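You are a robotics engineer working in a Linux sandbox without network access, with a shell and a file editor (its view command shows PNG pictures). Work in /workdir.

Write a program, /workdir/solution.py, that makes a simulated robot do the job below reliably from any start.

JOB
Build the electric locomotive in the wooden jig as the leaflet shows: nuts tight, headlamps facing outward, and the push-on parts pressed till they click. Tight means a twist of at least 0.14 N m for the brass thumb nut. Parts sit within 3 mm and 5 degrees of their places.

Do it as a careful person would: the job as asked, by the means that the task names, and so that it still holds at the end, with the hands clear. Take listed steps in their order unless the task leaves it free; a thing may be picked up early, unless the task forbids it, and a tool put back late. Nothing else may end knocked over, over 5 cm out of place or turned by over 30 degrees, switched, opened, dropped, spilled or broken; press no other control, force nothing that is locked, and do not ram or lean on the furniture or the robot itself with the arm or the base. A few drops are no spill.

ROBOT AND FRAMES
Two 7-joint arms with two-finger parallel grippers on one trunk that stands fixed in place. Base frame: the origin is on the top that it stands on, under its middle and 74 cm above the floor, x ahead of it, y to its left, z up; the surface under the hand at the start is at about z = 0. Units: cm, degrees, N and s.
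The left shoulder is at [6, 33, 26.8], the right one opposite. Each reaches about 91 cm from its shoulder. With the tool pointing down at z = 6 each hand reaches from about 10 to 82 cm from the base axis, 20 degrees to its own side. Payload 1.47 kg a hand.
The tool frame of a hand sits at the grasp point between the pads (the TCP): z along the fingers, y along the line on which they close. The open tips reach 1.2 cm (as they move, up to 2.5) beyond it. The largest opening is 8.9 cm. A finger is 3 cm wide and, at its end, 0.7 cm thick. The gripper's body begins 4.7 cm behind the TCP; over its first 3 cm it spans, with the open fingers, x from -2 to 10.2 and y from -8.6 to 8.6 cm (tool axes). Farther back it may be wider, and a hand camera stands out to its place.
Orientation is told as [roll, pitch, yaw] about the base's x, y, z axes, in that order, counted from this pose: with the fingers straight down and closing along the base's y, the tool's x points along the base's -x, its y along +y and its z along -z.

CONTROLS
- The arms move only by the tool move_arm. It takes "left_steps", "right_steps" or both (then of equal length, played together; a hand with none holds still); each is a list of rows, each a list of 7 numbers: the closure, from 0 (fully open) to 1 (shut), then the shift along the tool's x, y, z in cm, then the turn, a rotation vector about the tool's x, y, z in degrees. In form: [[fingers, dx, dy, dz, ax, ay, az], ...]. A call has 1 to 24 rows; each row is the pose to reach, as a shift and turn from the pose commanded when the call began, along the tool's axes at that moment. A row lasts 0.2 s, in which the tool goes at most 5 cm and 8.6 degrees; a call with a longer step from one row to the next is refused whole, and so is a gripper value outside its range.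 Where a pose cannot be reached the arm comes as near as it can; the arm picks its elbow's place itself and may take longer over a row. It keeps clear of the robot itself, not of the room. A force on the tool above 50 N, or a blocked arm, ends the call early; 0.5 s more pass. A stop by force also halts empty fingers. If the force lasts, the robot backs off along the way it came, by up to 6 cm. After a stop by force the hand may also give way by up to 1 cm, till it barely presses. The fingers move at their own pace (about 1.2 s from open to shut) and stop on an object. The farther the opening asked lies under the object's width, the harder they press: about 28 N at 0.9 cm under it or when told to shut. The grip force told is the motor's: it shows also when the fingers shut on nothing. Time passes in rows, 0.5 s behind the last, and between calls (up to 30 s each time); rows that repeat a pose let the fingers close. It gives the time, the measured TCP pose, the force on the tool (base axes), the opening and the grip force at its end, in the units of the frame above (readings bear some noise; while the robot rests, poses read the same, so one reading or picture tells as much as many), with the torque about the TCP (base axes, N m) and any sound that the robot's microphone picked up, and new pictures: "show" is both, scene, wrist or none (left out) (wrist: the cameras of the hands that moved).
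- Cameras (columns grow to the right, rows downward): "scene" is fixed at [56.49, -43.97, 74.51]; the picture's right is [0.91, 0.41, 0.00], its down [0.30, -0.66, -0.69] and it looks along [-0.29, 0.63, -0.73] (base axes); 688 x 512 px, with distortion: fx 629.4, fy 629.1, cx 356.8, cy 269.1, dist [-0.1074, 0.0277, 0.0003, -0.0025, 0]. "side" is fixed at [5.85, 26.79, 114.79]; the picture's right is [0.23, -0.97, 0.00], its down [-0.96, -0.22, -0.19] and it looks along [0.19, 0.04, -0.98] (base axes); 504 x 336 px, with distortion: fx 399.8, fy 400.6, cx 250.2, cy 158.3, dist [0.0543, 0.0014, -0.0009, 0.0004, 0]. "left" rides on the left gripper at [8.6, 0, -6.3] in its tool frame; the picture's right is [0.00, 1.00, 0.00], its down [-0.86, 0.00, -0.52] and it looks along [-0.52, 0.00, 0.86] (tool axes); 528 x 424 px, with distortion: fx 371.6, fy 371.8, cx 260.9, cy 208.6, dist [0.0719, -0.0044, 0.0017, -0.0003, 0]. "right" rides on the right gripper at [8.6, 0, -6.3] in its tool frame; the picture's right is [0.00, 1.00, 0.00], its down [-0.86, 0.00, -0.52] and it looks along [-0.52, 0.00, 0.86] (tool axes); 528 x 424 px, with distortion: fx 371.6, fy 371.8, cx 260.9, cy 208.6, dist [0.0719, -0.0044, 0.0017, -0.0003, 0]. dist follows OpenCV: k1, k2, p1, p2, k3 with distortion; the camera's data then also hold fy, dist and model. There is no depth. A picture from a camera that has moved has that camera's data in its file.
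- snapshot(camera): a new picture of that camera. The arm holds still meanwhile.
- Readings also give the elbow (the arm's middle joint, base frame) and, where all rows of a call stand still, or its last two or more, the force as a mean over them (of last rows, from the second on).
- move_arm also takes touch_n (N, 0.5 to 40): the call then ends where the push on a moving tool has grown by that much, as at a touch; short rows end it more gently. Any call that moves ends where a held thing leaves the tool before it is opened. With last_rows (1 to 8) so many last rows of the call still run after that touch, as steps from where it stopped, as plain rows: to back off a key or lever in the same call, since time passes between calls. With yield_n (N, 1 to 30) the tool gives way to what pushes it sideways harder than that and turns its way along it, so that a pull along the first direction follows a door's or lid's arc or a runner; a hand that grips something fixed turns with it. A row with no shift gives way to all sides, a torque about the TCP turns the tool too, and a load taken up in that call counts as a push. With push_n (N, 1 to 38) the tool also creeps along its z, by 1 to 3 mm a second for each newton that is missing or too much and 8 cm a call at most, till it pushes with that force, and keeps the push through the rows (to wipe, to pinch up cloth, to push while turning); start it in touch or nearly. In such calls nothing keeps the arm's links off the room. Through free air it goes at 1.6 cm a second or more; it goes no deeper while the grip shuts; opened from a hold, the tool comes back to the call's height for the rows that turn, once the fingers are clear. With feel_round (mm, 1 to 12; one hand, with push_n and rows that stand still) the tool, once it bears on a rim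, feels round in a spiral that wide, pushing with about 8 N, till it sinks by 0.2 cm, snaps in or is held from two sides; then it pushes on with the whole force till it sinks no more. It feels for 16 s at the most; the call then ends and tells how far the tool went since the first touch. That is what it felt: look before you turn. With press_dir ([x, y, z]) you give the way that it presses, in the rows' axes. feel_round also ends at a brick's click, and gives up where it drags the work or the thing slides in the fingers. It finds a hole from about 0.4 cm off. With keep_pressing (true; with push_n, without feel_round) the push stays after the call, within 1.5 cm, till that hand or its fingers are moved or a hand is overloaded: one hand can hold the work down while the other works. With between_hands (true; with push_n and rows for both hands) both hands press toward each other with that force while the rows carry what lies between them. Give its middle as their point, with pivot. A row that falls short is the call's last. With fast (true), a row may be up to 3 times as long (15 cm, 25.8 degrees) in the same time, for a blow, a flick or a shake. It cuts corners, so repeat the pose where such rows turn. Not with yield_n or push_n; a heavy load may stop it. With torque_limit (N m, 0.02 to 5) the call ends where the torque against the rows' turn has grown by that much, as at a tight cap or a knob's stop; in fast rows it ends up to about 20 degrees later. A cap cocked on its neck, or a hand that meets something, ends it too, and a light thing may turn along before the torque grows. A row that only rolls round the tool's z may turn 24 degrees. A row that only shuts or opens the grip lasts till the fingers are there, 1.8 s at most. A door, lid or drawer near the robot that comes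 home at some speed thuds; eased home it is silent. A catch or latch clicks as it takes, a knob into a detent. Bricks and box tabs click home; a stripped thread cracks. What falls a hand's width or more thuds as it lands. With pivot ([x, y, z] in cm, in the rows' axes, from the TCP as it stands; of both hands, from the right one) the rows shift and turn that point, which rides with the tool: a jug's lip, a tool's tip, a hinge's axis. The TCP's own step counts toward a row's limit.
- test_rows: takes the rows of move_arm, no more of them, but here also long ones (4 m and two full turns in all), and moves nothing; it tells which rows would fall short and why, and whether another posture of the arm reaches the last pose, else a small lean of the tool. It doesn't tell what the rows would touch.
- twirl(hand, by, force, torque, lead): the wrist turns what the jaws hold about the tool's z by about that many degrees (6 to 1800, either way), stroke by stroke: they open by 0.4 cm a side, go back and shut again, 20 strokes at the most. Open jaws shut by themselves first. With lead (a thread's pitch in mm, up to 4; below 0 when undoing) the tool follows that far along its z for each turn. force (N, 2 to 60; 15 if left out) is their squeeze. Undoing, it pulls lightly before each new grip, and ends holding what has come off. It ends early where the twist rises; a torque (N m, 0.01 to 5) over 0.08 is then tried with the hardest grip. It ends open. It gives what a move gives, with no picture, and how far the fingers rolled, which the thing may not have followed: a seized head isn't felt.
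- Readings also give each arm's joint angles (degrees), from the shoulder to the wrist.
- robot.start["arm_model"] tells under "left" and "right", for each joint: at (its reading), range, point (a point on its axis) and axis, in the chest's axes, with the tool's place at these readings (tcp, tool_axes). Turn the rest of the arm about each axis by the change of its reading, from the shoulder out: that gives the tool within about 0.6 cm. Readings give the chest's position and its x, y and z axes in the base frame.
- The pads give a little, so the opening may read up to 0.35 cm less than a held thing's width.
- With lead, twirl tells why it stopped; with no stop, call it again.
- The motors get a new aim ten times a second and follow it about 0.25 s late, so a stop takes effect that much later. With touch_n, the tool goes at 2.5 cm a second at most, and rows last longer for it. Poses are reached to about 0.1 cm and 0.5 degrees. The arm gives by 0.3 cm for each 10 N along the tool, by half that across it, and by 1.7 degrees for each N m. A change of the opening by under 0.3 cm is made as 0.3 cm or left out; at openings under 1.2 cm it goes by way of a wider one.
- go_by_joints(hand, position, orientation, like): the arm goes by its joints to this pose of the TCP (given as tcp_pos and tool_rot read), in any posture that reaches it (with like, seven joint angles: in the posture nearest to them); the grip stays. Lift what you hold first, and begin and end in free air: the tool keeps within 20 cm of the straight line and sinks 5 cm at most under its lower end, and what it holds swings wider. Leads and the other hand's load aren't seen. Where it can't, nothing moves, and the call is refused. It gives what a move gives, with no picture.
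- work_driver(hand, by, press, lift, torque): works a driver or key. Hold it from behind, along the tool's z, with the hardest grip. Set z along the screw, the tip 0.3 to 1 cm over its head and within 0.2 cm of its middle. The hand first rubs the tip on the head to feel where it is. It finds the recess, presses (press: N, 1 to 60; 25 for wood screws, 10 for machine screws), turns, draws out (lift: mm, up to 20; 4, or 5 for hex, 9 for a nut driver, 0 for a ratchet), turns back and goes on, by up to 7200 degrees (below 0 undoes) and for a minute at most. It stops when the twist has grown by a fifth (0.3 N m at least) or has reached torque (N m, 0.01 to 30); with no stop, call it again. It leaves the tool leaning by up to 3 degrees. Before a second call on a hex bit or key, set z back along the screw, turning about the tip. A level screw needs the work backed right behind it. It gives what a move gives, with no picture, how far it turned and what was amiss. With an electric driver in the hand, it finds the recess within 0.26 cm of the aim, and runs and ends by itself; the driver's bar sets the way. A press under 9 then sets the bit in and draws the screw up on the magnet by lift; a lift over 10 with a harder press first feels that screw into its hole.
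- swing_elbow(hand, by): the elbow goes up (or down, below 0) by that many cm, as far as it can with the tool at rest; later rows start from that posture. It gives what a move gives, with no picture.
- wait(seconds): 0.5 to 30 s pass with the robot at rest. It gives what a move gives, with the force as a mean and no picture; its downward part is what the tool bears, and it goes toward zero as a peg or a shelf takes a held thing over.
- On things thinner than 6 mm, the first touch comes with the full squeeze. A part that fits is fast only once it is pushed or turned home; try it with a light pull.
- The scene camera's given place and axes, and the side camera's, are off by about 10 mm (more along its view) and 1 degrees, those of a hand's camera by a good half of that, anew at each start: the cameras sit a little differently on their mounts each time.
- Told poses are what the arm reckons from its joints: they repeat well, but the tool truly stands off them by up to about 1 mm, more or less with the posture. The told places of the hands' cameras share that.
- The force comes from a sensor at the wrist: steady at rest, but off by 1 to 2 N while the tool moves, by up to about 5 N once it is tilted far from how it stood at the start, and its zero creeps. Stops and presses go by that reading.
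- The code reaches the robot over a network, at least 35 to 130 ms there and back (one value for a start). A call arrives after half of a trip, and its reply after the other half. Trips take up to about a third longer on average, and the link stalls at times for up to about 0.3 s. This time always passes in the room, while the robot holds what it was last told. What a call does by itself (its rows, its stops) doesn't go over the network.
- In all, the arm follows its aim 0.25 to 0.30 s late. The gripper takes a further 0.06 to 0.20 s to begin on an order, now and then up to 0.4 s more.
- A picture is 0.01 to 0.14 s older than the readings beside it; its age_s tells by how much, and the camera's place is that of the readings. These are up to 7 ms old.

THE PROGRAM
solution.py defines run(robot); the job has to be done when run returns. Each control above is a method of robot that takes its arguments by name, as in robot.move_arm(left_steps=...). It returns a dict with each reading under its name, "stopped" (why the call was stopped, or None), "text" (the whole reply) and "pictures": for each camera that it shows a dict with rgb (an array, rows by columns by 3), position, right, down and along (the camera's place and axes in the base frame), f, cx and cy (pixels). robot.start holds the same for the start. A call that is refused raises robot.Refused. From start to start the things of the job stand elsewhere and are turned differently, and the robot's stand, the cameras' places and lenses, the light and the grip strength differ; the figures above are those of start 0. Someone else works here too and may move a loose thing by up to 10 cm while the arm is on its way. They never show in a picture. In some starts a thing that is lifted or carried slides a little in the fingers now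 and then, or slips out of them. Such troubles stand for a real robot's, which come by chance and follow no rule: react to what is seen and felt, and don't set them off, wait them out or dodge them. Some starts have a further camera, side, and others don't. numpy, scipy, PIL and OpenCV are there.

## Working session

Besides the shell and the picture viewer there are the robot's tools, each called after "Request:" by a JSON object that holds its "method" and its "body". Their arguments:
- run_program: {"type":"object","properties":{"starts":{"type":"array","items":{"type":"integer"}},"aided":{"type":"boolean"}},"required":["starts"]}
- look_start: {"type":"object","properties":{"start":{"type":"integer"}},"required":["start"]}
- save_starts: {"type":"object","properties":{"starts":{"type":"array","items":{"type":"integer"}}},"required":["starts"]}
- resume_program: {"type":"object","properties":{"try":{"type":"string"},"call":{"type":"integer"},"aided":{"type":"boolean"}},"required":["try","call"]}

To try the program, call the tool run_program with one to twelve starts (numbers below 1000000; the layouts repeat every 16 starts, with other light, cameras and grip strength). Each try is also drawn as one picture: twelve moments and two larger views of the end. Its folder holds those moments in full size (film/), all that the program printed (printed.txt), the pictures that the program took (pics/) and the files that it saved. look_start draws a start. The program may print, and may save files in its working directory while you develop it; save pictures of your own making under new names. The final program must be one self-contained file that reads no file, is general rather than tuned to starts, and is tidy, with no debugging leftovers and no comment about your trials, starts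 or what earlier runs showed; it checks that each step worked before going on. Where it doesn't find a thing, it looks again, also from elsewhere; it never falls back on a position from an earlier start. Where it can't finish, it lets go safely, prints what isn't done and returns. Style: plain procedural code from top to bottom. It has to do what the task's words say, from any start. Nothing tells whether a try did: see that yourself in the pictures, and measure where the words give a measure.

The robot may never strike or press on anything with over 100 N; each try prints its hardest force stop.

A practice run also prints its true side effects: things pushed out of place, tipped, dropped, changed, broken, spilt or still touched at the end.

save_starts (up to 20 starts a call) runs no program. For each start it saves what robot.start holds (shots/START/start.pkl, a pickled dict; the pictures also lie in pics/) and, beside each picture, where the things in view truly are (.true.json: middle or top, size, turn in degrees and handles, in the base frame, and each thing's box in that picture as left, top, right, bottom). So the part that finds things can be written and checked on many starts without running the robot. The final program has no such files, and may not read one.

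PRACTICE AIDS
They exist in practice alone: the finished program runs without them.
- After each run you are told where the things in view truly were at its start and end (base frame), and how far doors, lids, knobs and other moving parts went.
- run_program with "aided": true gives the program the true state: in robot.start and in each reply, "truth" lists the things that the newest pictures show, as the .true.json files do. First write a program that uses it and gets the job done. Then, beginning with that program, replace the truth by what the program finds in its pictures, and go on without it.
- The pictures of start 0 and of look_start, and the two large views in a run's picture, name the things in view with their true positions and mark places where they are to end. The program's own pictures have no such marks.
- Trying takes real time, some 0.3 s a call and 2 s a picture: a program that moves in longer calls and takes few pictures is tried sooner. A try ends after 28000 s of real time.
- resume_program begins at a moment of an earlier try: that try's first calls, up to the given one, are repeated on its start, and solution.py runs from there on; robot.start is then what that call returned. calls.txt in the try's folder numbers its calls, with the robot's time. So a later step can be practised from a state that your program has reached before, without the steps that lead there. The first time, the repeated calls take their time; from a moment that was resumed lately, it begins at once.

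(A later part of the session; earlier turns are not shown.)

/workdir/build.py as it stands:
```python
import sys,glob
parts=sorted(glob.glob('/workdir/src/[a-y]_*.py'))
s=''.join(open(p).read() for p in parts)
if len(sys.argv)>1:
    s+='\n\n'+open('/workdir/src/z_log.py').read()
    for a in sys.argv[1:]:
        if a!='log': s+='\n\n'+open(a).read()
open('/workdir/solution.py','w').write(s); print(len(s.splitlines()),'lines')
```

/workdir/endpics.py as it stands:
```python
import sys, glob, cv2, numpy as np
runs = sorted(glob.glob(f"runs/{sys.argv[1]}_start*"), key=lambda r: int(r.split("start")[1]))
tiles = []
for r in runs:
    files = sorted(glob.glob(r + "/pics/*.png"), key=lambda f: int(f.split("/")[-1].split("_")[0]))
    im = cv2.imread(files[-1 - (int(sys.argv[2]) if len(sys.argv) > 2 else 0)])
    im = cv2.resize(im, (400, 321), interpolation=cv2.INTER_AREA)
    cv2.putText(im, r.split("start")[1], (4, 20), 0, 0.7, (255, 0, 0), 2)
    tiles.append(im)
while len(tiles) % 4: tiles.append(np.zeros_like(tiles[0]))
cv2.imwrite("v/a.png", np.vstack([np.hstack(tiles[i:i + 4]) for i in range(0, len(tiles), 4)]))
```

```bash
cd /workdir; cat src/i_find.py src/j_t_lost.py; python endpics.py 025
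```

```text
# ---------------------------------------------------------------- finding the parts

KIT = dict(chassis=1, wheelset=2, motor=1, footplate=1, disc=2, nut=2, board=1, speaker=1, cab=1, bonnet=2,
           coupling=2, roof=1, pantograph=1, lamp=2)
ROUND = ("disc", "nut", "speaker")
ONE_WAY = ("bonnet", "coupling", "lamp")
UPRIGHT, ON_A_SIDE, ON_AN_END = [(0, 0, 0)], [(90, 0, 0), (-90, 0, 0)], [(0, 90, 0), (0, -90, 0)]
ON_THE_TABLE = (1, 1, 0.03, 0.1, 0.1, 15)


def on_the_ground(kind, T):
    return raised(T, -apply(T, np.vstack(MODELS[kind]["corners"]))[:, 2].min())


def resting(kind, turn):
    """The pose of a part that is turned over and lies on the table with its middle at the origin."""
    T = pose(turn=turn)
    return on_the_ground(kind, flat(*-middle(kind, T)[:2]) @ T)


def as_laid_out(kind):
    return UPRIGHT + ON_A_SIDE * (kind == "lamp")


def attitude(kind, poses):
    """The way up in a part's own axes, folded as far as the part is symmetric."""
    x, y, z = np.moveaxis(poses[..., 2, :3], -1, 0)
    if kind == "wheelset":
        return np.stack([0 * x, np.abs(y), np.hypot(x, z)], -1)
    if kind in ROUND:
        return np.stack([np.hypot(x, y), 0 * y, np.abs(z) if kind == "disc" else z], -1)
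    return np.stack([x, y, z] if kind in ONE_WAY else [np.abs(x), np.abs(y), z], -1)


@cache
def any_way_up(kind):
    """The turns at which a part can come to rest after a fall, each with its middle as low as it gets."""
    corners, found = np.vstack(MODELS[kind]["corners"]) - MODELS[kind]["centre"], list(as_laid_out(kind))
    for turn in ON_AN_END + ON_A_SIDE + [(180, 0, 0)]:
        first = 3 if turn[0] < 180 else 14

        def tipped(lean):
            return Rotation.from_rotvec([*lean, 0], degrees=True) * Rotation.from_rotvec(turn, degrees=True)
        lean = minimize(lambda lean: -tipped(lean).apply(corners)[:, 2].min(), (0, 0), method="Nelder-Mead",
                        options=dict(initial_simplex=[(0, 0), (first, 0), (0, first)], xatol=0.1)).x
        rest = tuple(tipped(lean).as_rotvec(degrees=True))
        if all(norm(attitude(kind, pose(turn=rest)) - attitude(kind, pose(turn=known))) > 0.3 for known in found):
            found.append(rest)
    return found


def likenesses(kind, T):
    """All poses in which a part looks as it does in the given one."""
    period = 15 if kind in ROUND else 360 if kind in ONE_WAY else 180
    return np.array([T @ flat(0, 0, 0, yaw) for yaw in range(0, 360, period)])


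def placements(places, yaws, rest):
    poses = np.repeat([[flat(0, 0, 0, yaw) @ rest for yaw in yaws]], len(places), 0)
    poses[:, :, :2, 3] += np.array(places)[:, None, :2]
    return poses.reshape(-1, 4, 4)


def likeness(kind, poses, views, most):
    """For each pose: the share of a part's surface that shows its paint, less the share that shows the bare table."""
    model = MODELS[kind]
    area = np.cumsum(model["area"] * (model["facing"] @ poses[:20, 2, :3].T > -0.5).any(1))
    i = np.searchsorted(area, (np.arange(most) + 0.5) / most * area[-1])
    points = carried(poses, model["skin"][i])
    total, weight, possible = 0, 1e-9, 0
    for view in views:
        found = colours(view)
        rays = unit(np.einsum("na,nab->nb", camera(view)[:3, 3] - points.mean(1), poses[:, :3, :3]))
        facing = np.clip(rays @ model["facing"][i].T, 0, None)
        shown, pixels = lookup(view, points)
        shown &= ~view["covered"][pixels]
        total += (facing * shown * (fits(found[pixels], model["limits"][i]) * 1.0 - view["bare"][pixels])).sum(1)
        weight += (facing * shown).sum(1)
        possible += facing.sum(1)
    return total / (0.75 * weight + 0.25 * possible)


def climb(kind, T, views, steps, most):
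    """Shifts and turns a part on the table, in ever smaller steps, to where the colours agree best."""
    for step in steps:
        turn = np.degrees(2 * step / extent(kind).max())
        for _ in range(5):
            here = middle(kind, T) * [1, 1, 0]
            places = here + apply(flat(0, 0, 0, yaw_of(T)), lattice([0, -step, step], [0, -step, step], [0]))
            poses = placements(places, [0] if kind in ROUND and T[2, 2] > 0.9 else [0, -turn, turn], pose(-here) @ T)
            merits = likeness(kind, poses, views, most)
            T = poses[merits.argmax()]
            if merits.argmax() == 0:
                break
    return T, merits.max()


def pixels_per_cm(view, point):
    return focal(view)[0] / norm(point - camera(view)[:3, 3])


def standing_free(kind, T, views):
    """The share of a band round a part's outline that shows the table or other known things."""
    free = []
    for view in views:
        scale = pixels_per_cm(view, T[:3, 3])
        distance = cv2.distanceTransform(1 - silhouette(view, [(kind, T)]), cv2.DIST_L2, 3)
        free += [(view["bare"] | view["covered"])[(distance > 3.5 + 0.1 * scale) & (distance < 4.5 + 0.5 * scale)]]
    return np.concatenate(free + [[0]]).mean()


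def fitted(kind, T, views, spread, blockers=()):
    """A rough pose fitted to the edges, how well they match and how well the colours agree."""
    scale = max(pixels_per_cm(view, T[:3, 3]) for view in views)
    change, match = refine([(kind, T)], views, spread, 1.2 + scale * np.array([0.2, 0.1, 0.04, 0.03]), blockers, 350)
    return change @ T, match, max(0, likeness(kind, (change @ T)[None], views, 300)[0])


def judged(kind, T, views):
    """A guess at a part on the table, fitted and given a merit."""
    T, match, colour = fitted(kind, T, views, ON_THE_TABLE)
    return dict(kind=kind, pose=T, merit=match * colour * (0.3 + 0.7 * standing_free(kind, T, views)))


def credit(kind, T):
    """What is left of a guess's merit at a place where something may stand that is not of this kit."""
    return 1 - 0.6 * state["foreign"][cells(apply(T, thinned(MODELS[kind]["skin"], 60)))].mean()


def best_views(views, points):
    """The three views that show most of some points, from near and from above."""
    merits = []
    for view in views:
        colours(view)
        shown, pixels = lookup(view, points)
        ray = camera(view)[:3, 3] - points.mean(0)
        merits.append(np.mean(shown & ~view["covered"][pixels]) ** 2 * ray[2] / norm(ray) ** 2)
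    return [views[k] for k in np.argsort(merits)[:-4:-1] if merits[k] > 0.45 * max(merits)]


def cover(views, solids):
    """Marks the pixels that known things account for."""
    for view in views:
        colours(view)
        shown = [(kind, T) for kind, T in solids if inside(view, project(view, apply(T, MODELS[kind]["edge"]))).any()]
        view["covered"] = view["fingers"] | (cv2.dilate(silhouette(view, shown), np.ones((7, 7), np.uint8)) > 0)


def patches(views, where):
    """Groups of cells at which something stands that no known thing accounts for."""
    points = np.c_[GRID[where], np.full(where.sum(), 0.9)]
    seen, bare = tally(views, points)
    solid = np.zeros(where.shape, np.uint8)
    solid[where] = (bare == 0) & (seen > tally(views, points, "covered")[1])
    solid = cv2.morphologyEx(solid, cv2.MORPH_OPEN, np.ones((2, 2), np.uint8), anchor=(0, 0))
    count, labels = cv2.connectedComponents(cv2.dilate(solid, np.ones((3, 3), np.uint8)))
    cells_, labels = GRID[solid > 0], labels[solid > 0]
    return [np.insert(cells_[labels == k], 2, 0.9, 1) for k in range(1, count) if (labels == k).sum() * CELL ** 2 > 0.6]


def likely_poses(kind, rest, places, views):
    """The few ways in which a part at rest near some places would agree best with the colours there."""
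    upright, length = rest[2, 2] > 0.9, extent(kind).max()
    period = 360 if kind in ONE_WAY or not upright else 1 if kind in ROUND else 180
    yaws = np.arange(0, period, 7.5 if length > 8 else 15)
    poses = placements(places, yaws, rest)
    merits = likeness(kind, poses, views, 50).reshape(len(places), -1)
    best = merits.max(0)
    peaks = (best >= np.roll(best, 1)) & (best >= np.roll(best, -1)) & (best > max(0.2, best.max() - 0.25))
    chosen = []
    for k in np.argsort(-best):
        if peaks[k] and all(abs(wrap(yaws[k] - yaws[j], period)) > 35 for j in chosen):
            chosen.append(k)
    steps = np.array([2, 1, 0.5]) * (0.12 + 0.02 * length)
    return [climb(kind, poses[merits[:, k].argmax() * len(yaws) + k], views, steps, int(80 + 16 * length))
            for k in chosen[:4]]


def guesses(patch, views, kinds, turns):
    """What a patch could be: each kind of part that suits its size and colours, in its likeliest poses."""
    views, found = best_views(views, patch), []
    centre, sides, _ = cv2.minAreaRect(np.float32(patch[:, :2]))
    places = np.vstack([centre, thinned(patch[:, :2], 10), (thinned(patch[:, :2], 9) + centre) / 2])
    for kind in kinds if views else []:
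        for turn in turns(kind):
            rest = resting(kind, turn)
            size = np.abs(rest[:3, :3]) @ extent(kind)
            room_for_it = 2.2 * np.prod(size[:2] + 0.5 * size[2] + 1)
            if max(sides) + CELL > 0.55 * size[:2].max() and len(patch) * CELL ** 2 < room_for_it:
                found += [(kind, T, colour * (0.3 + 0.7 * standing_free(kind, T, views)))
                          for T, colour in likely_poses(kind, rest, places, views) if colour > 0.35]
    found = [judged(kind, T, views) for kind, T, merit in found if merit > max(0.3, 0.7 * max(f[2] for f in found))]
    for guess in found:
        kind, T = guess["kind"], guess["pose"]
        guess["merit"] *= credit(kind, T) * (1 if T[2, 2] > 0.9 or kind == "lamp" else 0.85)
    return found


def overlap(a, b):
    reach = min(extent(a["kind"]).min(), extent(b["kind"]).min()) / 4
    return any(depths(MODELS[p["kind"]], apply(inv(p["pose"]) @ q["pose"], thinned(MODELS[q["kind"]]["skin"], 200))).min() < -0.2
               or norm(middle(p["kind"], p["pose"]) - middle(q["kind"], q["pose"])) < 4 * reach for p, q in ((a, b), (b, a)))


def missing():
    return [kind for kind, count in KIT.items() if sum(thing["kind"] == kind for thing in state["things"]) < count]


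def surroundings(*but):
    return solids_of(on_the_table(*but)) + [("leaflet", state["leaflet"])]


def recognise(views, where, turns):
    """Adds the missing parts that the views show to the known things, the plainest first."""
    tried = {}
    for floor in (0.3, 0.2, 0.12):
        cover(views, surroundings())
        found = []
        for patch in patches(views, where) if missing() else []:
            key = (len(patch), *patch.mean(0).round(1))
            if key not in tried:
                tried[key] = guesses(patch, views, missing(), turns)
            found += tried[key]
        for guess in sorted(found, key=lambda guess: -guess["merit"]):
            if guess["merit"] > floor and guess["kind"] in missing() and not any(overlap(guess, t) for t in state["things"]):
                state["things"].append(guess)


def find_jig(views, least):
    """Finds the jig by the tint of its wood and calibrates the cameras on it. None unless its edges match that well."""
    for view in views:
        view["beech"] = fits(colours(view), np.array(PAINTS["beech"]))
    seen, beech = tally(views, FLOOR + 1.2 * UP, "beech")
    share = cv2.blur(np.float32(beech / np.maximum(seen, 1)), (5, 5))
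    patch = FLOOR[largest_patch((share > 0.5) & (FLOOR[..., 0] > 8))]
    if len(patch) < 100:
        return None
    tinted = [dict(view, bare=~view["beech"]) for view in best_views(views, patch)]
    poses = placements(np.vstack([patch.mean(0), thinned(patch, 60)]), range(0, 180, 6), np.eye(4))
    T = climb("jig", poses[likeness("jig", poses, tinted, 100).argmax()], tinted, (1, 0.5, 0.25), 400)[0]
    starts = [T @ flat(x, y) for x, y, _ in lattice(np.arange(-3, 3.1, 0.5), (-0.6, 0, 0.6), [0])]
    T = max((fitted("jig", start, tinted, ON_THE_TABLE) for start in starts), key=lambda fit: fit[1] * fit[2])[0]
    jig = dict(kind="jig", pose=T, seat=np.eye(4))
    calibrate(views, [jig], (5, 3, 2))
    return jig if fitted("jig", jig["pose"], views, ON_THE_TABLE)[1] > least else None


def find_leaflet(views, far, left):
    """Finds the stand by its paper, then fits its foot to where the bare table ends."""
    poses = placements(lattice(far - np.array([19, 21, 23]), np.arange(-60, left - 19, 2.0), [0]), [0], np.eye(4))
    T = poses[likeness("leaflet", poses, views, 200).argmax()]
    bare = tally(views, FLOOR)[1] > 0
    band = lattice(np.arange(-3.25, 12, 0.5), np.arange(-24.25, 24.5, 0.5), [0])
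    outside = np.where((band[:, 0] < -0.3) | (np.abs(band[:, 1]) > 21.3), 1, -1)
    for step in (2, 1, 1, 0.5, 0.5, 0.25):
        poses = np.array([T @ flat(x, y, 0, 2 * turn) for x, y, turn in lattice(*[(0, -step, step)] * 3)])
        T = poses[((bare[cells(carried(poses, band), 2 * CELL)] - 0.5) @ outside).argmax()]
    return T


# ---------------------------------------------------------------- finding a part that has gone astray

ANYHOW = (1, 1, 1, 15, 15, 15)
SURE, DOUBTFUL = 0.42, 0.27  # the merits at which a part counts as found


def render(view, solids):
    """For each pixel: how far off the nearest of some solids is, a number for its face and the limits of its paint."""
    shape, eye = view["rgb"].shape[:2], camera(view)[:3, 3]
    rays = unit(ground(view, np.indices(shape)[::-1].reshape(2, -1).T) - eye).reshape(*shape, 3)
    depth, faces, limits, count = np.full(shape, np.inf), np.zeros(shape, int), np.zeros((*shape, 6), np.float32), 1
    for kind, T in solids:
        model = MODELS[kind]
        heights = model["normals"] @ apply(inv(T), eye) - model["levels"]
        for corners, paint, planes in zip(model["corners"], model["paints"], np.split(np.arange(len(heights)), model["firsts"][1:])):
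            outline = cv2.convexHull(np.rint(project(view, apply(T, corners))).astype(np.int32))
            pixels, planes = np.nonzero(cv2.fillConvexPoly(np.zeros(shape, np.uint8), outline, 1)), planes[heights[planes] > 0]
            reach = heights[planes] / np.maximum(-rays[pixels] @ T[:3, :3] @ model["normals"][planes].T, 1e-3)
            nearer = reach.max(1) < depth[pixels] + 0.002
            pixels, reach = tuple(np.array(pixels)[:, nearer]), reach[nearer]
            depth[pixels], faces[pixels], limits[pixels] = reach.max(1), count + planes[reach.argmax(1)], PAINTS[paint]
        count += len(heights)
    return depth, faces, limits


def against_the_known(view, solids):
    """A copy of a view in which all that looks as the known solids should counts as bare, and the leaflet as unseen."""
    found, (depth, faces, limits) = colours(view), render(view, solids)
    usual = fits(found, limits) & (faces > 0)
    shades = ndimage.median(found[..., 0], faces * usual, np.arange(faces.max() + 1))
    usual &= np.abs(found[..., 0] - shades[faces]) < 0.3
    odd = cv2.morphologyEx(np.uint8(~usual & ~view["bare"]), cv2.MORPH_OPEN, np.ones((3, 3), np.uint8))
    printed = silhouette(view, [("leaflet", state["leaflet"] @ flat(-1.0, y)) for y in (-1, 1)])
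    useless = view["fingers"] | (printed > 0)
    return dict(view, bare=odd == 0, fingers=useless, covered=useless, screened=useless, depth=depth)


def odd_patches(kind, views, place, radius):
    """Groups of points near a place at which all views show something unknown in a part's colours, the largest first."""
    for view in views:
        painted = np.any([fits(colours(view), np.array(PAINTS[paint])) for paint in set(MODELS[kind]["paints"]) - {"dark"}], 0)
        view["odd"] = cv2.morphologyEx(np.uint8(painted & ~view["bare"]), cv2.MORPH_CLOSE, np.ones((3, 3), np.uint8)) > 0
    points = lattice(*[np.arange(-radius, radius, 0.4)] * 2, np.arange(0.4, 14, 0.4)) + place * [1, 1, 0]
    seen, odd = tally(views, points, "odd")
    points = points[(seen > 1) & (odd == seen) & work_area()[cells(points)] & (fixed_room(points) > 0.5)]
    taken = np.zeros(GRID.shape[:2], np.uint8)
    taken[cells(points)] = 1
    labels = cv2.connectedComponents(cv2.dilate(taken, np.ones((2, 2), np.uint8)))[1][cells(points)]
    return sorted((points[labels == k] for k in set(labels) if (labels == k).sum() > 3), key=len, reverse=True)


def supports(solids):
    """The least and the most that the height of some solids may be at each cell."""
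    heights = np.zeros(GRID.shape[:2], np.float32)
    for kind, T in solids:
        stamp(heights, kind, T)
    block = np.ones((3, 3), np.uint8)
    return cv2.erode(heights, block), cv2.dilate(heights, block)


def misfit(kind, poses, heights):
    """How far each pose of a part has to be raised or lowered to rest on the table or on something else."""
    model = MODELS[kind]
    points = carried(poses, np.vstack([thinned(model["skin"], 80), thinned(model["edge"], 80)]))
    least, most = ((np.broadcast_to(surface, GRID.shape[:2])[cells(points)] - points[..., 2]).max(1) for surface in heights)
    return np.clip(0, least - 0.1, most + 0.1)


def placed(kind, middles, turns, heights):
    """Poses of a part with the given turns that bring its middle near to some places, resting on what is there."""
    poses = np.tile(np.eye(4), (len(middles), 1, 1))
    poses[:, :3, :3], poses[:, :3, 3] = turns.as_matrix(), middles - turns.apply(MODELS[kind]["centre"])
    poses[:, 2, 3] += misfit(kind, poses, heights)
    return poses


def jolted(kind, poses, steps, heights):
    turns = Rotation.from_matrix(poses[:, :3, :3]) * Rotation.from_rotvec(steps[:, 3:] * 1.5 / np.roll(extent(kind), 1).clip(2))
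    return placed(kind, carried(poses, MODELS[kind]["centre"][None])[:, 0] + steps[:, :3], turns, heights)


def evolve(kind, patch, turns, views, heights):
    """The poses near a patch in which a part agrees best with the colours, bred from some turns by trial and selection."""
    dice, model = state["dice"], MODELS[kind]
    arms = turns.apply(dice.choice(model["skin"], len(turns)) - model["centre"]) / 2
    poses = placed(kind, dice.choice(patch, len(turns)) - arms, turns, heights)
    merits = likeness(kind, poses, views, 60)
    for kept, step in zip((96, 48, 32, 24, 16, 12, 8, 6, 4), np.geomspace(0.3, 0.05, 9)):
        poses = np.repeat(poses[np.argsort(-merits)[:kept]], 20, 0)
        poses = jolted(kind, poses, dice.normal(0, step, (len(poses), 6)) * (np.arange(len(poses)) % 20 > 0)[:, None], heights)
        merits = likeness(kind, poses, views, 60 + 1500 // kept).reshape(kept, 20)
        poses, merits = poses[20 * np.arange(kept) + merits.argmax(1)], merits.max(1)
    return list(poses[merits > 0.3])


def any_attitude(kind, patch, views, heights):
    """Poses for a part at a patch: from each of the ways in which it can rest, and from any turn at all."""
    dice = state["dice"]
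    spins = Rotation.from_rotvec(np.outer(dice.uniform(0, 360, 1000), UP), degrees=True)
    families = [(spins * Rotation.from_rotvec(turn, degrees=True), heights) for turn in any_way_up(kind)]
    families += [(Rotation.from_quat(dice.normal(size=(4000, 4))), limits) for limits in (heights, (0, heights[1]))]
    return [T for turns, limits in families for T in evolve(kind, patch, turns, views, limits)]


def weighed(kind, T, views, spread, solids, heights):
    """A guess at a part among known things. It has no merit unless it is in sight, rests on something and runs into nothing."""
    T, match, colour = fitted(kind, T, views, spread, solids)
    shown = np.mean([lookup(view, apply(T, thinned(MODELS[kind]["skin"], 60)))[0] for view in views])
    guess = dict(kind=kind, pose=T, merit=match * np.sqrt(min(1, colour / 0.5)) * min(1, shown / 0.6) * credit(kind, T))
    if abs(misfit(kind, T[None], (0, heights[1]))[0]) > 0.3 or any(overlap(guess, dict(kind=k, pose=P)) for k, P in solids[:-1]):
        guess["merit"] = 0
    return guess


def best_of(guesses):
    """The guess with most merit; in doubt an upright one."""
    return max(guesses, key=lambda guess: guess["merit"] * (1 + 0.03 * (guess["pose"][2, 2] > 0.9)),
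               default=dict(pose=np.eye(4), merit=0))


def best_perch(kind, patch, views, solids, heights):
    """The likeliest way for a part to lie at a patch: found by its colours, then improved by trial against its edges."""
    guess = best_of(weighed(kind, T, views, ANYHOW, solids, heights) for T in any_attitude(kind, patch, views, heights))
    for step in np.geomspace(0.6, 0.2, 60) if guess["merit"] > 0.15 else []:
        T = jolted(kind, guess["pose"][None], state["dice"].normal(0, step, (1, 6)), (0, heights[1]))[0]
        guess = best_of([guess, weighed(kind, T, views, ANYHOW, solids, heights)])
    return guess


def shift_of_assembly(views):
    """How all that is built so far has to move to agree with pictures, and how well it then matches."""
    def fit_from(start, reaches, most):
        solids = [(kind, start @ T) for kind, T in solids_of(assembly())]
        change, match = refine(solids, views, (0.4, 0.4, 0.003, 0.003, 0.003, 0.7), reaches, (), most)
        return change @ start, match
    found = [fit_from(flat(x, y), (6, 4, 2.5, 1.5), 200) for x, y, _ in lattice(*[(0, -0.35, 0.35)] * 2, [0])]
    found.append(fit_from(np.eye(4), (14, 9, 6, 4, 2.5, 1.5), 200))
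    return fit_from(max(found, key=lambda fit: fit[1])[0], (2.5, 1.5, 1.2), 600)


def in_line_with_the_jig(view):
    """A view whose pose is put right by what it shows of the jig and the parts in it."""
    change, match = shift_of_assembly([view])
    return dict(view, tool=inv(change) @ view["tool"]) if match > 0.3 else view


def by_the_jig(points, along, across):
    return (np.abs(apply(inv(state["things"][0]["pose"]), points)[..., :2]) < (along, across)).all(-1)


def views_round(place, distances, tilts):
    """Pictures of a place from three sides, with the nearer hand."""
    hand = min(HANDS, key=lambda hand: norm(place[:2] - shoulder(hand)[:2]))
    park(other(hand))
    set_fingers(hand, WIDEST)
    views, facing = [], bearing_of(hand, pose(place)) + 180 + state["dice"].uniform(-20, 20)
    for turn in (0, 75, -75, 35, -35, 110, -110):
        poses = [looking_at(hand, place, distance, facing + turn, tilt) for tilt in tilts for distance in distances]
        if len(views) < 3 and travel_to_any(hand, poses):
            views.append(look(hand))
    return [in_line_with_the_jig(view) if by_the_jig(place, 16, 9) else view for view in views]


def on_a_seat(kind, views, place, radius):
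    """A part that views show in or just over one of its open seats near a place. None if there is none."""
    found = []
    for seat in (seat_pose(kind, seat) for seat in open_seats(kind)):
        for height in np.arange(0, min(STEPS[kind][3], 2.7), 0.25) if norm((seat[:3, 3] - place)[:2]) < radius else []:
            T = raised(seat, height)
            change, match = refine([(kind, T)], views, (0.1, 0.1, 0.1, 1, 1, 2), (3, 2, 1.5, 1.2), solids_of(assembly()), 600, T)
            shown = np.mean([in_sight(view, apply(T, thinned(MODELS[kind]["skin"], 60)), ()) for view in views])
            found.append(dict(kind=kind, pose=change @ T, merit=match * (shown > 0.4), perched=True, on_seat=True))
    return best_of(found) if best_of(found)["merit"] > SURE else None


def nut_as_it_lies(T, views):
    """A nut that lies flat looks alike either way up, but for the rim of its collar, which shows when that is on top."""
    if abs(T[2, 2]) < 0.9:
        return T
    over = pose((0, 0, 1.1), (180, 0, 0))
    T = T if T[2, 2] > 0 else T @ over
    ring, strengths = np.insert(arc(0, 0, 0.76, 0, 350, 36), 2, 1.0, 1), []
    for view in views:
        near = ring[ring[:, :2] @ unit(apply(inv(T), camera(view)[:3, 3])[:2]) > 0.4]
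        reach = 0.12 * pixels_per_cm(view, T[:3, 3])
        strengths.append(np.median(edge_offsets(view, apply(T, near), unit(np.cross(UP, near)) @ T[:3, :3].T, reach)[1]))
    return T @ over if np.median(strengths) > 0.03 else T


def make_out(thing, views):
    """How a part lies that is near its supposed place: at rest on the table, or else perched on something."""
    kind, place, solids = thing["kind"], middle(thing["kind"], thing["pose"]), surroundings(thing)
    views, heights = [against_the_known(view, solids) for view in views], supports(solids[:-1])
    patches_near = odd_patches(kind, views, place, 3 + extent(kind).max() / 2)[:3]
    free = best_of([weighed(kind, thing["pose"], views, ANYHOW, solids, heights)]
                   + [best_perch(kind, patch, views, solids, heights) for patch in patches_near])
    places = np.vstack([place, middle(kind, free["pose"]) + lattice(*[(0, -0.5, 0.5)] * 2, [0])])
    poses = [T for turn in any_way_up(kind) for T, _ in likely_poses(kind, resting(kind, turn), places, views)]
    at_rest = best_of(weighed(kind, T, views, ON_THE_TABLE, solids, heights) for T in poses)
    leaning = hand_room(free["pose"][None], MODELS[kind]["edge"], obstacles(thing, clutter=0), -9)[0] < 0.5
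    shift = norm(middle(kind, free["pose"]) - middle(kind, at_rest["pose"]))
    differ = shift > 0.3 or norm(attitude(kind, free["pose"]) - attitude(kind, at_rest["pose"])) > 0.12
    perched = differ and at_rest["merit"] < (0.92 if leaning else 0.8) * free["merit"]
    guess = dict(free if perched else at_rest, perched=perched, on_seat=False)
    return dict(guess, pose=nut_as_it_lies(guess["pose"], views)) if kind == "nut" else guess


def look_closely(thing, least=DOUBTFUL):
    """Makes sure of a part that may have come to lie in any way, or forgets it. Returns whether it is there."""
    kind, place = thing["kind"], middle(thing["kind"], thing["pose"])
    views = views_round(place, np.array([21, 26, 32]) + extent(kind).max() / 2, (0, 15, -15, 30))
    if len(views) < 2:
        return True
    thing.update(on_a_seat(kind, views, thing["pose"][:3, 3], 3) or make_out(thing, views), roomy=False)
    thing["astray"] = thing["perched"] or thing["pose"][2, 2] < 0.9
    if thing["merit"] < least:
        forget(thing)
    map_clutter(views, work_area() & (norm(GRID - place[:2], axis=-1) < 6 + extent(kind).max() / 2))
    return thing["merit"] >= least


def update_map(views, where, least=SURE):
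    """Forgets the parts that have left their places, finds the missing ones and enters the rest as clutter."""
    for thing in loose():
        if where[cells(thing["pose"][:3, 3])]:
            cover(views, surroundings(thing))
            shown = best_views(views, apply(thing["pose"], thinned(MODELS[thing["kind"]]["skin"], 60)))
            if shown and likeness(thing["kind"], thing["pose"][None], shown, 200)[0] < -0.1:
                forget(thing)
    count = len(state["things"])
    recognise(views, where, any_way_up)
    map_clutter(views, where)
    for thing in state["things"][count:]:
        look_closely(thing, least)


def search(kind, place, least):
    """Looks round a place for a missing part: at its seats, on the table and on whatever stands there."""
    views = views_round(place * [1, 1, 0], (36, 42), (15, 30, 0, -15))
    if views:
        state["things"] += filter(None, [on_a_seat(kind, views, place, 18)])
        update_map(views, work_area() & (norm(GRID - place[:2], axis=-1) < 18), least)
    if len(views) > 1 and kind in missing():
        solids = surroundings()
        views, heights = [against_the_known(view, solids) for view in views], supports(solids[:-1])
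        found = [best_perch(kind, patch, views, solids, heights) for patch in odd_patches(kind, views, place, 18)[:8]]
        for guess in sorted(found, key=lambda guess: -guess["merit"])[:3]:
            if guess["merit"] > 0.6 * least and kind in missing():
                state["things"].append(guess)
                look_closely(guess, least)
```

View /workdir/v/a.png

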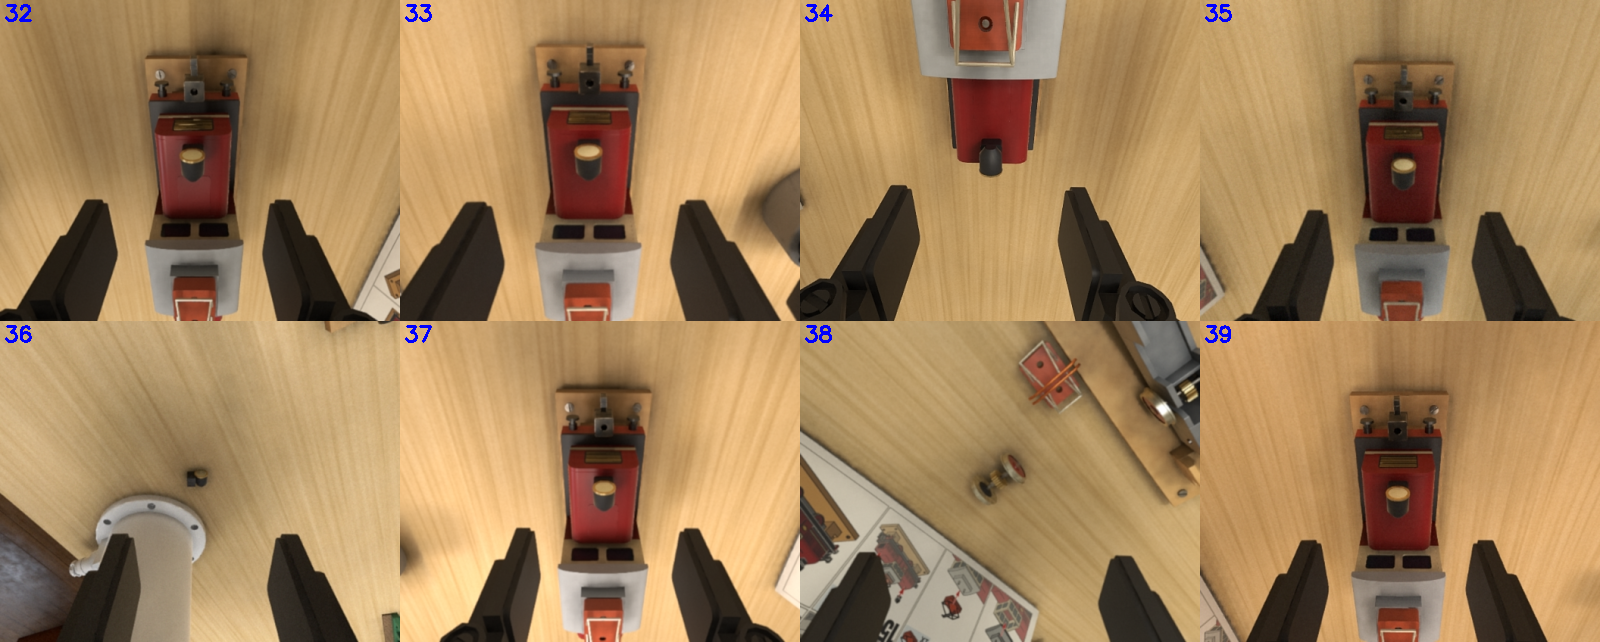

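```bash
cd /workdir; python build.py; awk 'length>122 {print FILENAME":"FNR": "length}' src/[a-y]_*.py | wc -l; awk 'length>126 {print FILENAME":"FNR": "length}' src/[a-y]_*.py; python - <<'F'
import ast,re
s=open('/workdir/solution.py').read(); t=ast.parse(s)
names=[n.name for n in t.body if isinstance(n,(ast.FunctionDef,ast.ClassDef))]+[x.id for n in t.body if isinstance(n,ast.Assign) for tg in n.targets for x in ast.walk(tg) if isinstance(x,ast.Name)]
print([n for n in names if len(re.findall(r'\b'+n+r'\b',s))<2 and not n.startswith('shape_')])
import collections; print([k for k,v in collections.Counter(names).items() if v>1])
for f in ast.walk(t):
    if isinstance(f,ast.FunctionDef):
        st={x.id for x in ast.walk(f) if isinstance(x,ast.Name) and isinstance(x.ctx,ast.Store)}|{a.arg for a in f.args.args}
        ld={x.id for x in ast.walk(f) if isinstance(x,ast.Name) and isinstance(x.ctx,ast.Load)}
        if st-ld-{'_'}: print(f.name,st-ld-{'_'})
        sh=st&set(names)
        if sh: print('shadow',f.name,sh)
F
grep -n "print(" solution.py | cut -c1-140; grep -n -i "start[0-9]\|trial\|debug\|seed\|run [0-9]" solution.py | cut -c1-160
```

```text
2583 lines
31
src/g_move.py:59: 127
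src/i_find.py:203: 129
src/j_t_lost.py:17: 133
src/j_t_lost.py:19: 127
src/j_t_lost.py:43: 127
src/j_t_lost.py:80: 128
src/j_t_lost.py:92: 127
src/j_t_lost.py:108: 128
src/j_t_lost.py:112: 129
src/j_t_lost.py:172: 129
src/k_plan.py:71: 130
src/k_plan.py:205: 134
src/k_plan.py:240: 127
src/k_plan.py:270: 130
src/m_seat.py:54: 130
src/m_seat.py:152: 128
src/n_job.py:6: 128
src/n_job.py:32: 130
['lean_of']
[]
shadow build_model {'middle'}
shadow refine {'spread'}
shadow calibrate {'spread'}
shadow learn_wood {'middle'}
shadow fitted {'spread'}
shadow weighed {'spread'}
shadow best_of {'guesses'}
shadow pinches {'pinch'}
shadow fit_in_hand {'spread'}
shadow check_grip {'spread'}
shadow within {'rise', 'run'}
2550:            print(f"Trying again, as {trouble}.")
2577:        print(f"Giving up, as {trouble}.")
2583:    print("Not done: " + "; ".join(faults) + "." if faults else "The locomotive is built.")
1520:    """The poses near a patch in which a part agrees best with the colours, bred from some turns by trial and selection."""
1559:    """The likeliest way for a part to lie at a patch: found by its colours, then improved by trial against its edges."""
```

```bash
cd /workdir; awk 'length>120 {print FILENAME":"FNR":"$0}' src/[a-y]_*.py | sed 's#src/##'
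```

```text
b_solid.py:108:    covering = np.where(model["marks"], np.arange(len(solids)) > owner[:, None], np.arange(len(solids)) != owner[:, None])
d_fit.py:180:    spread = np.r_[np.tile([0.6, 0.6, 1.2, 0.6, 0.6, 0.6, 0.006], 2), np.tile([2, 2, 0.03, 0.05, 0.05, 10], len(things)),
f_room.py:81:                     lattice([-3.6, 3.6], [0, 2.6, 5.2], [-11, -14]), lattice([-5.5, -3.1], [0, 1.3, 2.6], [-8.1, -11.6]),
f_room.py:94:    links = [top - 18 * UP, top - 10 * UP, top, top + 8 * axes[:, 1], top - 8 * axes[:, 1], (top + upper) / 2, upper, elbow,
g_move.py:59:    drawn_in, folded_up = ([around_shoulder(hand, bearing, radius, max(T[2, 3], height)) for bearing, T in zip(bearings, ends)]
g_move.py:98:    reply = command("go_by_joints", hand=hand, position=goal[:3, 3].tolist(), orientation=turn.tolist(), like=angles.tolist())
g_move.py:152:    over, strain = inverse(other(hand), [tool(apply(jig, (x, 0, z)), yaw_of(jig)) for x in (-9, 0, 9) for z in (14, 20)])
i_find.py:203:    return any(depths(MODELS[p["kind"]], apply(inv(p["pose"]) @ q["pose"], thinned(MODELS[q["kind"]]["skin"], 200))).min() < -0.2
i_find.py:204:               or norm(middle(p["kind"], p["pose"]) - middle(q["kind"], q["pose"])) < 4 * reach for p, q in ((a, b), (b, a)))
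i_find.py:227:            if guess["merit"] > floor and guess["kind"] in missing() and not any(overlap(guess, t) for t in state["things"]):
j_survey.py:34:    return (GRID < state["walls"]).all(-1) & (GRID[..., 0] > -8) & (norm(GRID, axis=-1) > 5.5) & (reach > 7) & (reach < 84)
j_t_lost.py:17:        for corners, paint, planes in zip(model["corners"], model["paints"], np.split(np.arange(len(heights)), model["firsts"][1:])):
j_t_lost.py:19:            pixels, planes = np.nonzero(cv2.fillConvexPoly(np.zeros(shape, np.uint8), outline, 1)), planes[heights[planes] > 0]
j_t_lost.py:41:    """Groups of points near a place at which all views show something unknown in a part's colours, the largest first."""
j_t_lost.py:43:        painted = np.any([fits(colours(view), np.array(PAINTS[paint])) for paint in set(MODELS[kind]["paints"]) - {"dark"}], 0)
j_t_lost.py:44:        view["odd"] = cv2.morphologyEx(np.uint8(painted & ~view["bare"]), cv2.MORPH_CLOSE, np.ones((3, 3), np.uint8)) > 0
j_t_lost.py:67:    least, most = ((np.broadcast_to(surface, GRID.shape[:2])[cells(points)] - points[..., 2]).max(1) for surface in heights)
j_t_lost.py:80:    turns = Rotation.from_matrix(poses[:, :3, :3]) * Rotation.from_rotvec(steps[:, 3:] * 1.5 / np.roll(extent(kind), 1).clip(2))
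j_t_lost.py:85:    """The poses near a patch in which a part agrees best with the colours, bred from some turns by trial and selection."""
j_t_lost.py:92:        poses = jolted(kind, poses, dice.normal(0, step, (len(poses), 6)) * (np.arange(len(poses)) % 20 > 0)[:, None], heights)
j_t_lost.py:108:    """A guess at a part among known things. It has no merit unless it is in sight, rests on something and runs into nothing."""
j_t_lost.py:112:    if abs(misfit(kind, T[None], (0, heights[1]))[0]) > 0.3 or any(overlap(guess, dict(kind=k, pose=P)) for k, P in solids[:-1]):
j_t_lost.py:124:    """The likeliest way for a part to lie at a patch: found by its colours, then improved by trial against its edges."""
j_t_lost.py:172:            change, match = refine([(kind, T)], views, (0.1, 0.1, 0.1, 1, 1, 2), (3, 2, 1.5, 1.2), solids_of(assembly()), 600, T)
j_t_lost.py:179:    """A nut that lies flat looks alike either way up, but for the rim of its collar, which shows when that is on top."""
j_t_lost.py:188:        strengths.append(np.median(edge_offsets(view, apply(T, near), unit(np.cross(UP, near)) @ T[:3, :3].T, reach)[1]))
k_plan.py:19:    coupling=[("y", -0.6, 0.6, -0.6, 0.6, 0, 1.5), ("x", -0.6, 1.8, 0, 0, 0, 1.0), ("y", -0.19, 0.19, 1.0, 1.8, 0, 1.0)],
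k_plan.py:20:    roof=[("y", -1.4, 1.4, -2, 2, 1.45, 2.1), ("x", -2.0, 2.0, -1.2, 1.2, 1.45, 2.1), ("x", -3.3, 3.3, -2, 2, 0.6, 1.25)],
k_plan.py:23:    lamp=[("y", -0.6, 0.6, -0.5, 0.5, 0, 1.5), ("x", -0.8, 0.7, -0.25, 0.25, 1.15, 1.65), ("z", 0, 2.0, -0.5, 0.5, 0, 0)])
k_plan.py:63:        plane = pose((near + far) / 2 * (np.array(list("xyz")) == axis), dict(x=(0, 0, 90), y=(0, 0, 0), z=(90, 0, 0))[axis])
k_plan.py:71:                clear = depths(model, carried(tools, body_points(width)[::3]).reshape(-1, 3)).reshape(len(tools), -1).min(1) > 0.5
k_plan.py:123:                angles[chosen], strain = inverse(hand, raised(poses[chosen], height), None if height else angles[chosen], 7.5)
k_plan.py:145:    taken = (maps[0][..., 0] > 0) | ~work_area() | (GRID[..., 0] < 4) | (fixed_room(floor) < 2) | by_the_jig(floor, 15, 7)
k_plan.py:159:    """The poses in which to think of a part on the table. A round one can be taken all round, or across where it leans."""
k_plan.py:185:    """The first move on the easiest way of a part to one of its seats, with stops on the table where needed or asked."""
k_plan.py:205:            onward = 5 + (at_stops + penalty + np.minimum(leaving.min(0), (at_stops + onward[:, None]).min(0, initial=np.inf))).min(1)
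k_plan.py:240:    """Where pads with their tips at a place would meet some points: middle, width and penalty. None if they would not hold."""
k_plan.py:248:    a, b = (thinned(points[within(points, 0.25) & (np.abs(points[:, 1] - side) < 0.06), ::2], 30) for side in (near, far))
k_plan.py:270:                found.append((inv(T) @ frame @ pose((x, y, tip - tip_depth(width))), round(width * 4) / 4, penalty, group, False))
k_plan.py:283:    costs = np.r_[grip_costs(starts, grips, maps)[0] + np.tile(grips["penalty"], 2) + setback_costs(thing, grips), np.inf]
l_handle.py:73:    change, match = refine(solids_of([thing]), [view], (0.15, 0.15, 0.03, 1, 1, 1), (8, 5, 3, 2, 1.2), surroundings(thing))
m_seat.py:54:    change, _ = refine(solids_of([host]), views, (0.03, 0.03, 0.003, 0.003, 0.003, 0.2), (2.5, 1.5, 1.2), rest, 900, host["pose"])
m_seat.py:152:    change, match = refine(solids_of([thing]), views, (0.1, 0.1, 0.1, 1, 1, 2), (7, 4, 2.5, 1.5, 1.2), rest, 900, thing["pose"])
n_job.py:6:    state.update(robot=robot, reading=robot.start, arms=robot.start["arm_model"], chest=np.array(robot.start["chest position"]),
n_job.py:7:                 closure=dict.fromkeys(HANDS, 0.0), zoom=dict.fromkeys(HANDS, 1.0), wood={}, things=[], held=None, move=None,
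n_job.py:8:                 clicked=False, setbacks=[], faults=[], walls=(60, 56), leaflet=flat(200, 0), dice=np.random.default_rng(0),
n_job.py:32:        return norm(middle(known["kind"], known["pose"]) - middle(thing["kind"], thing["pose"])) - extent(known["kind"]).max() / 2
```

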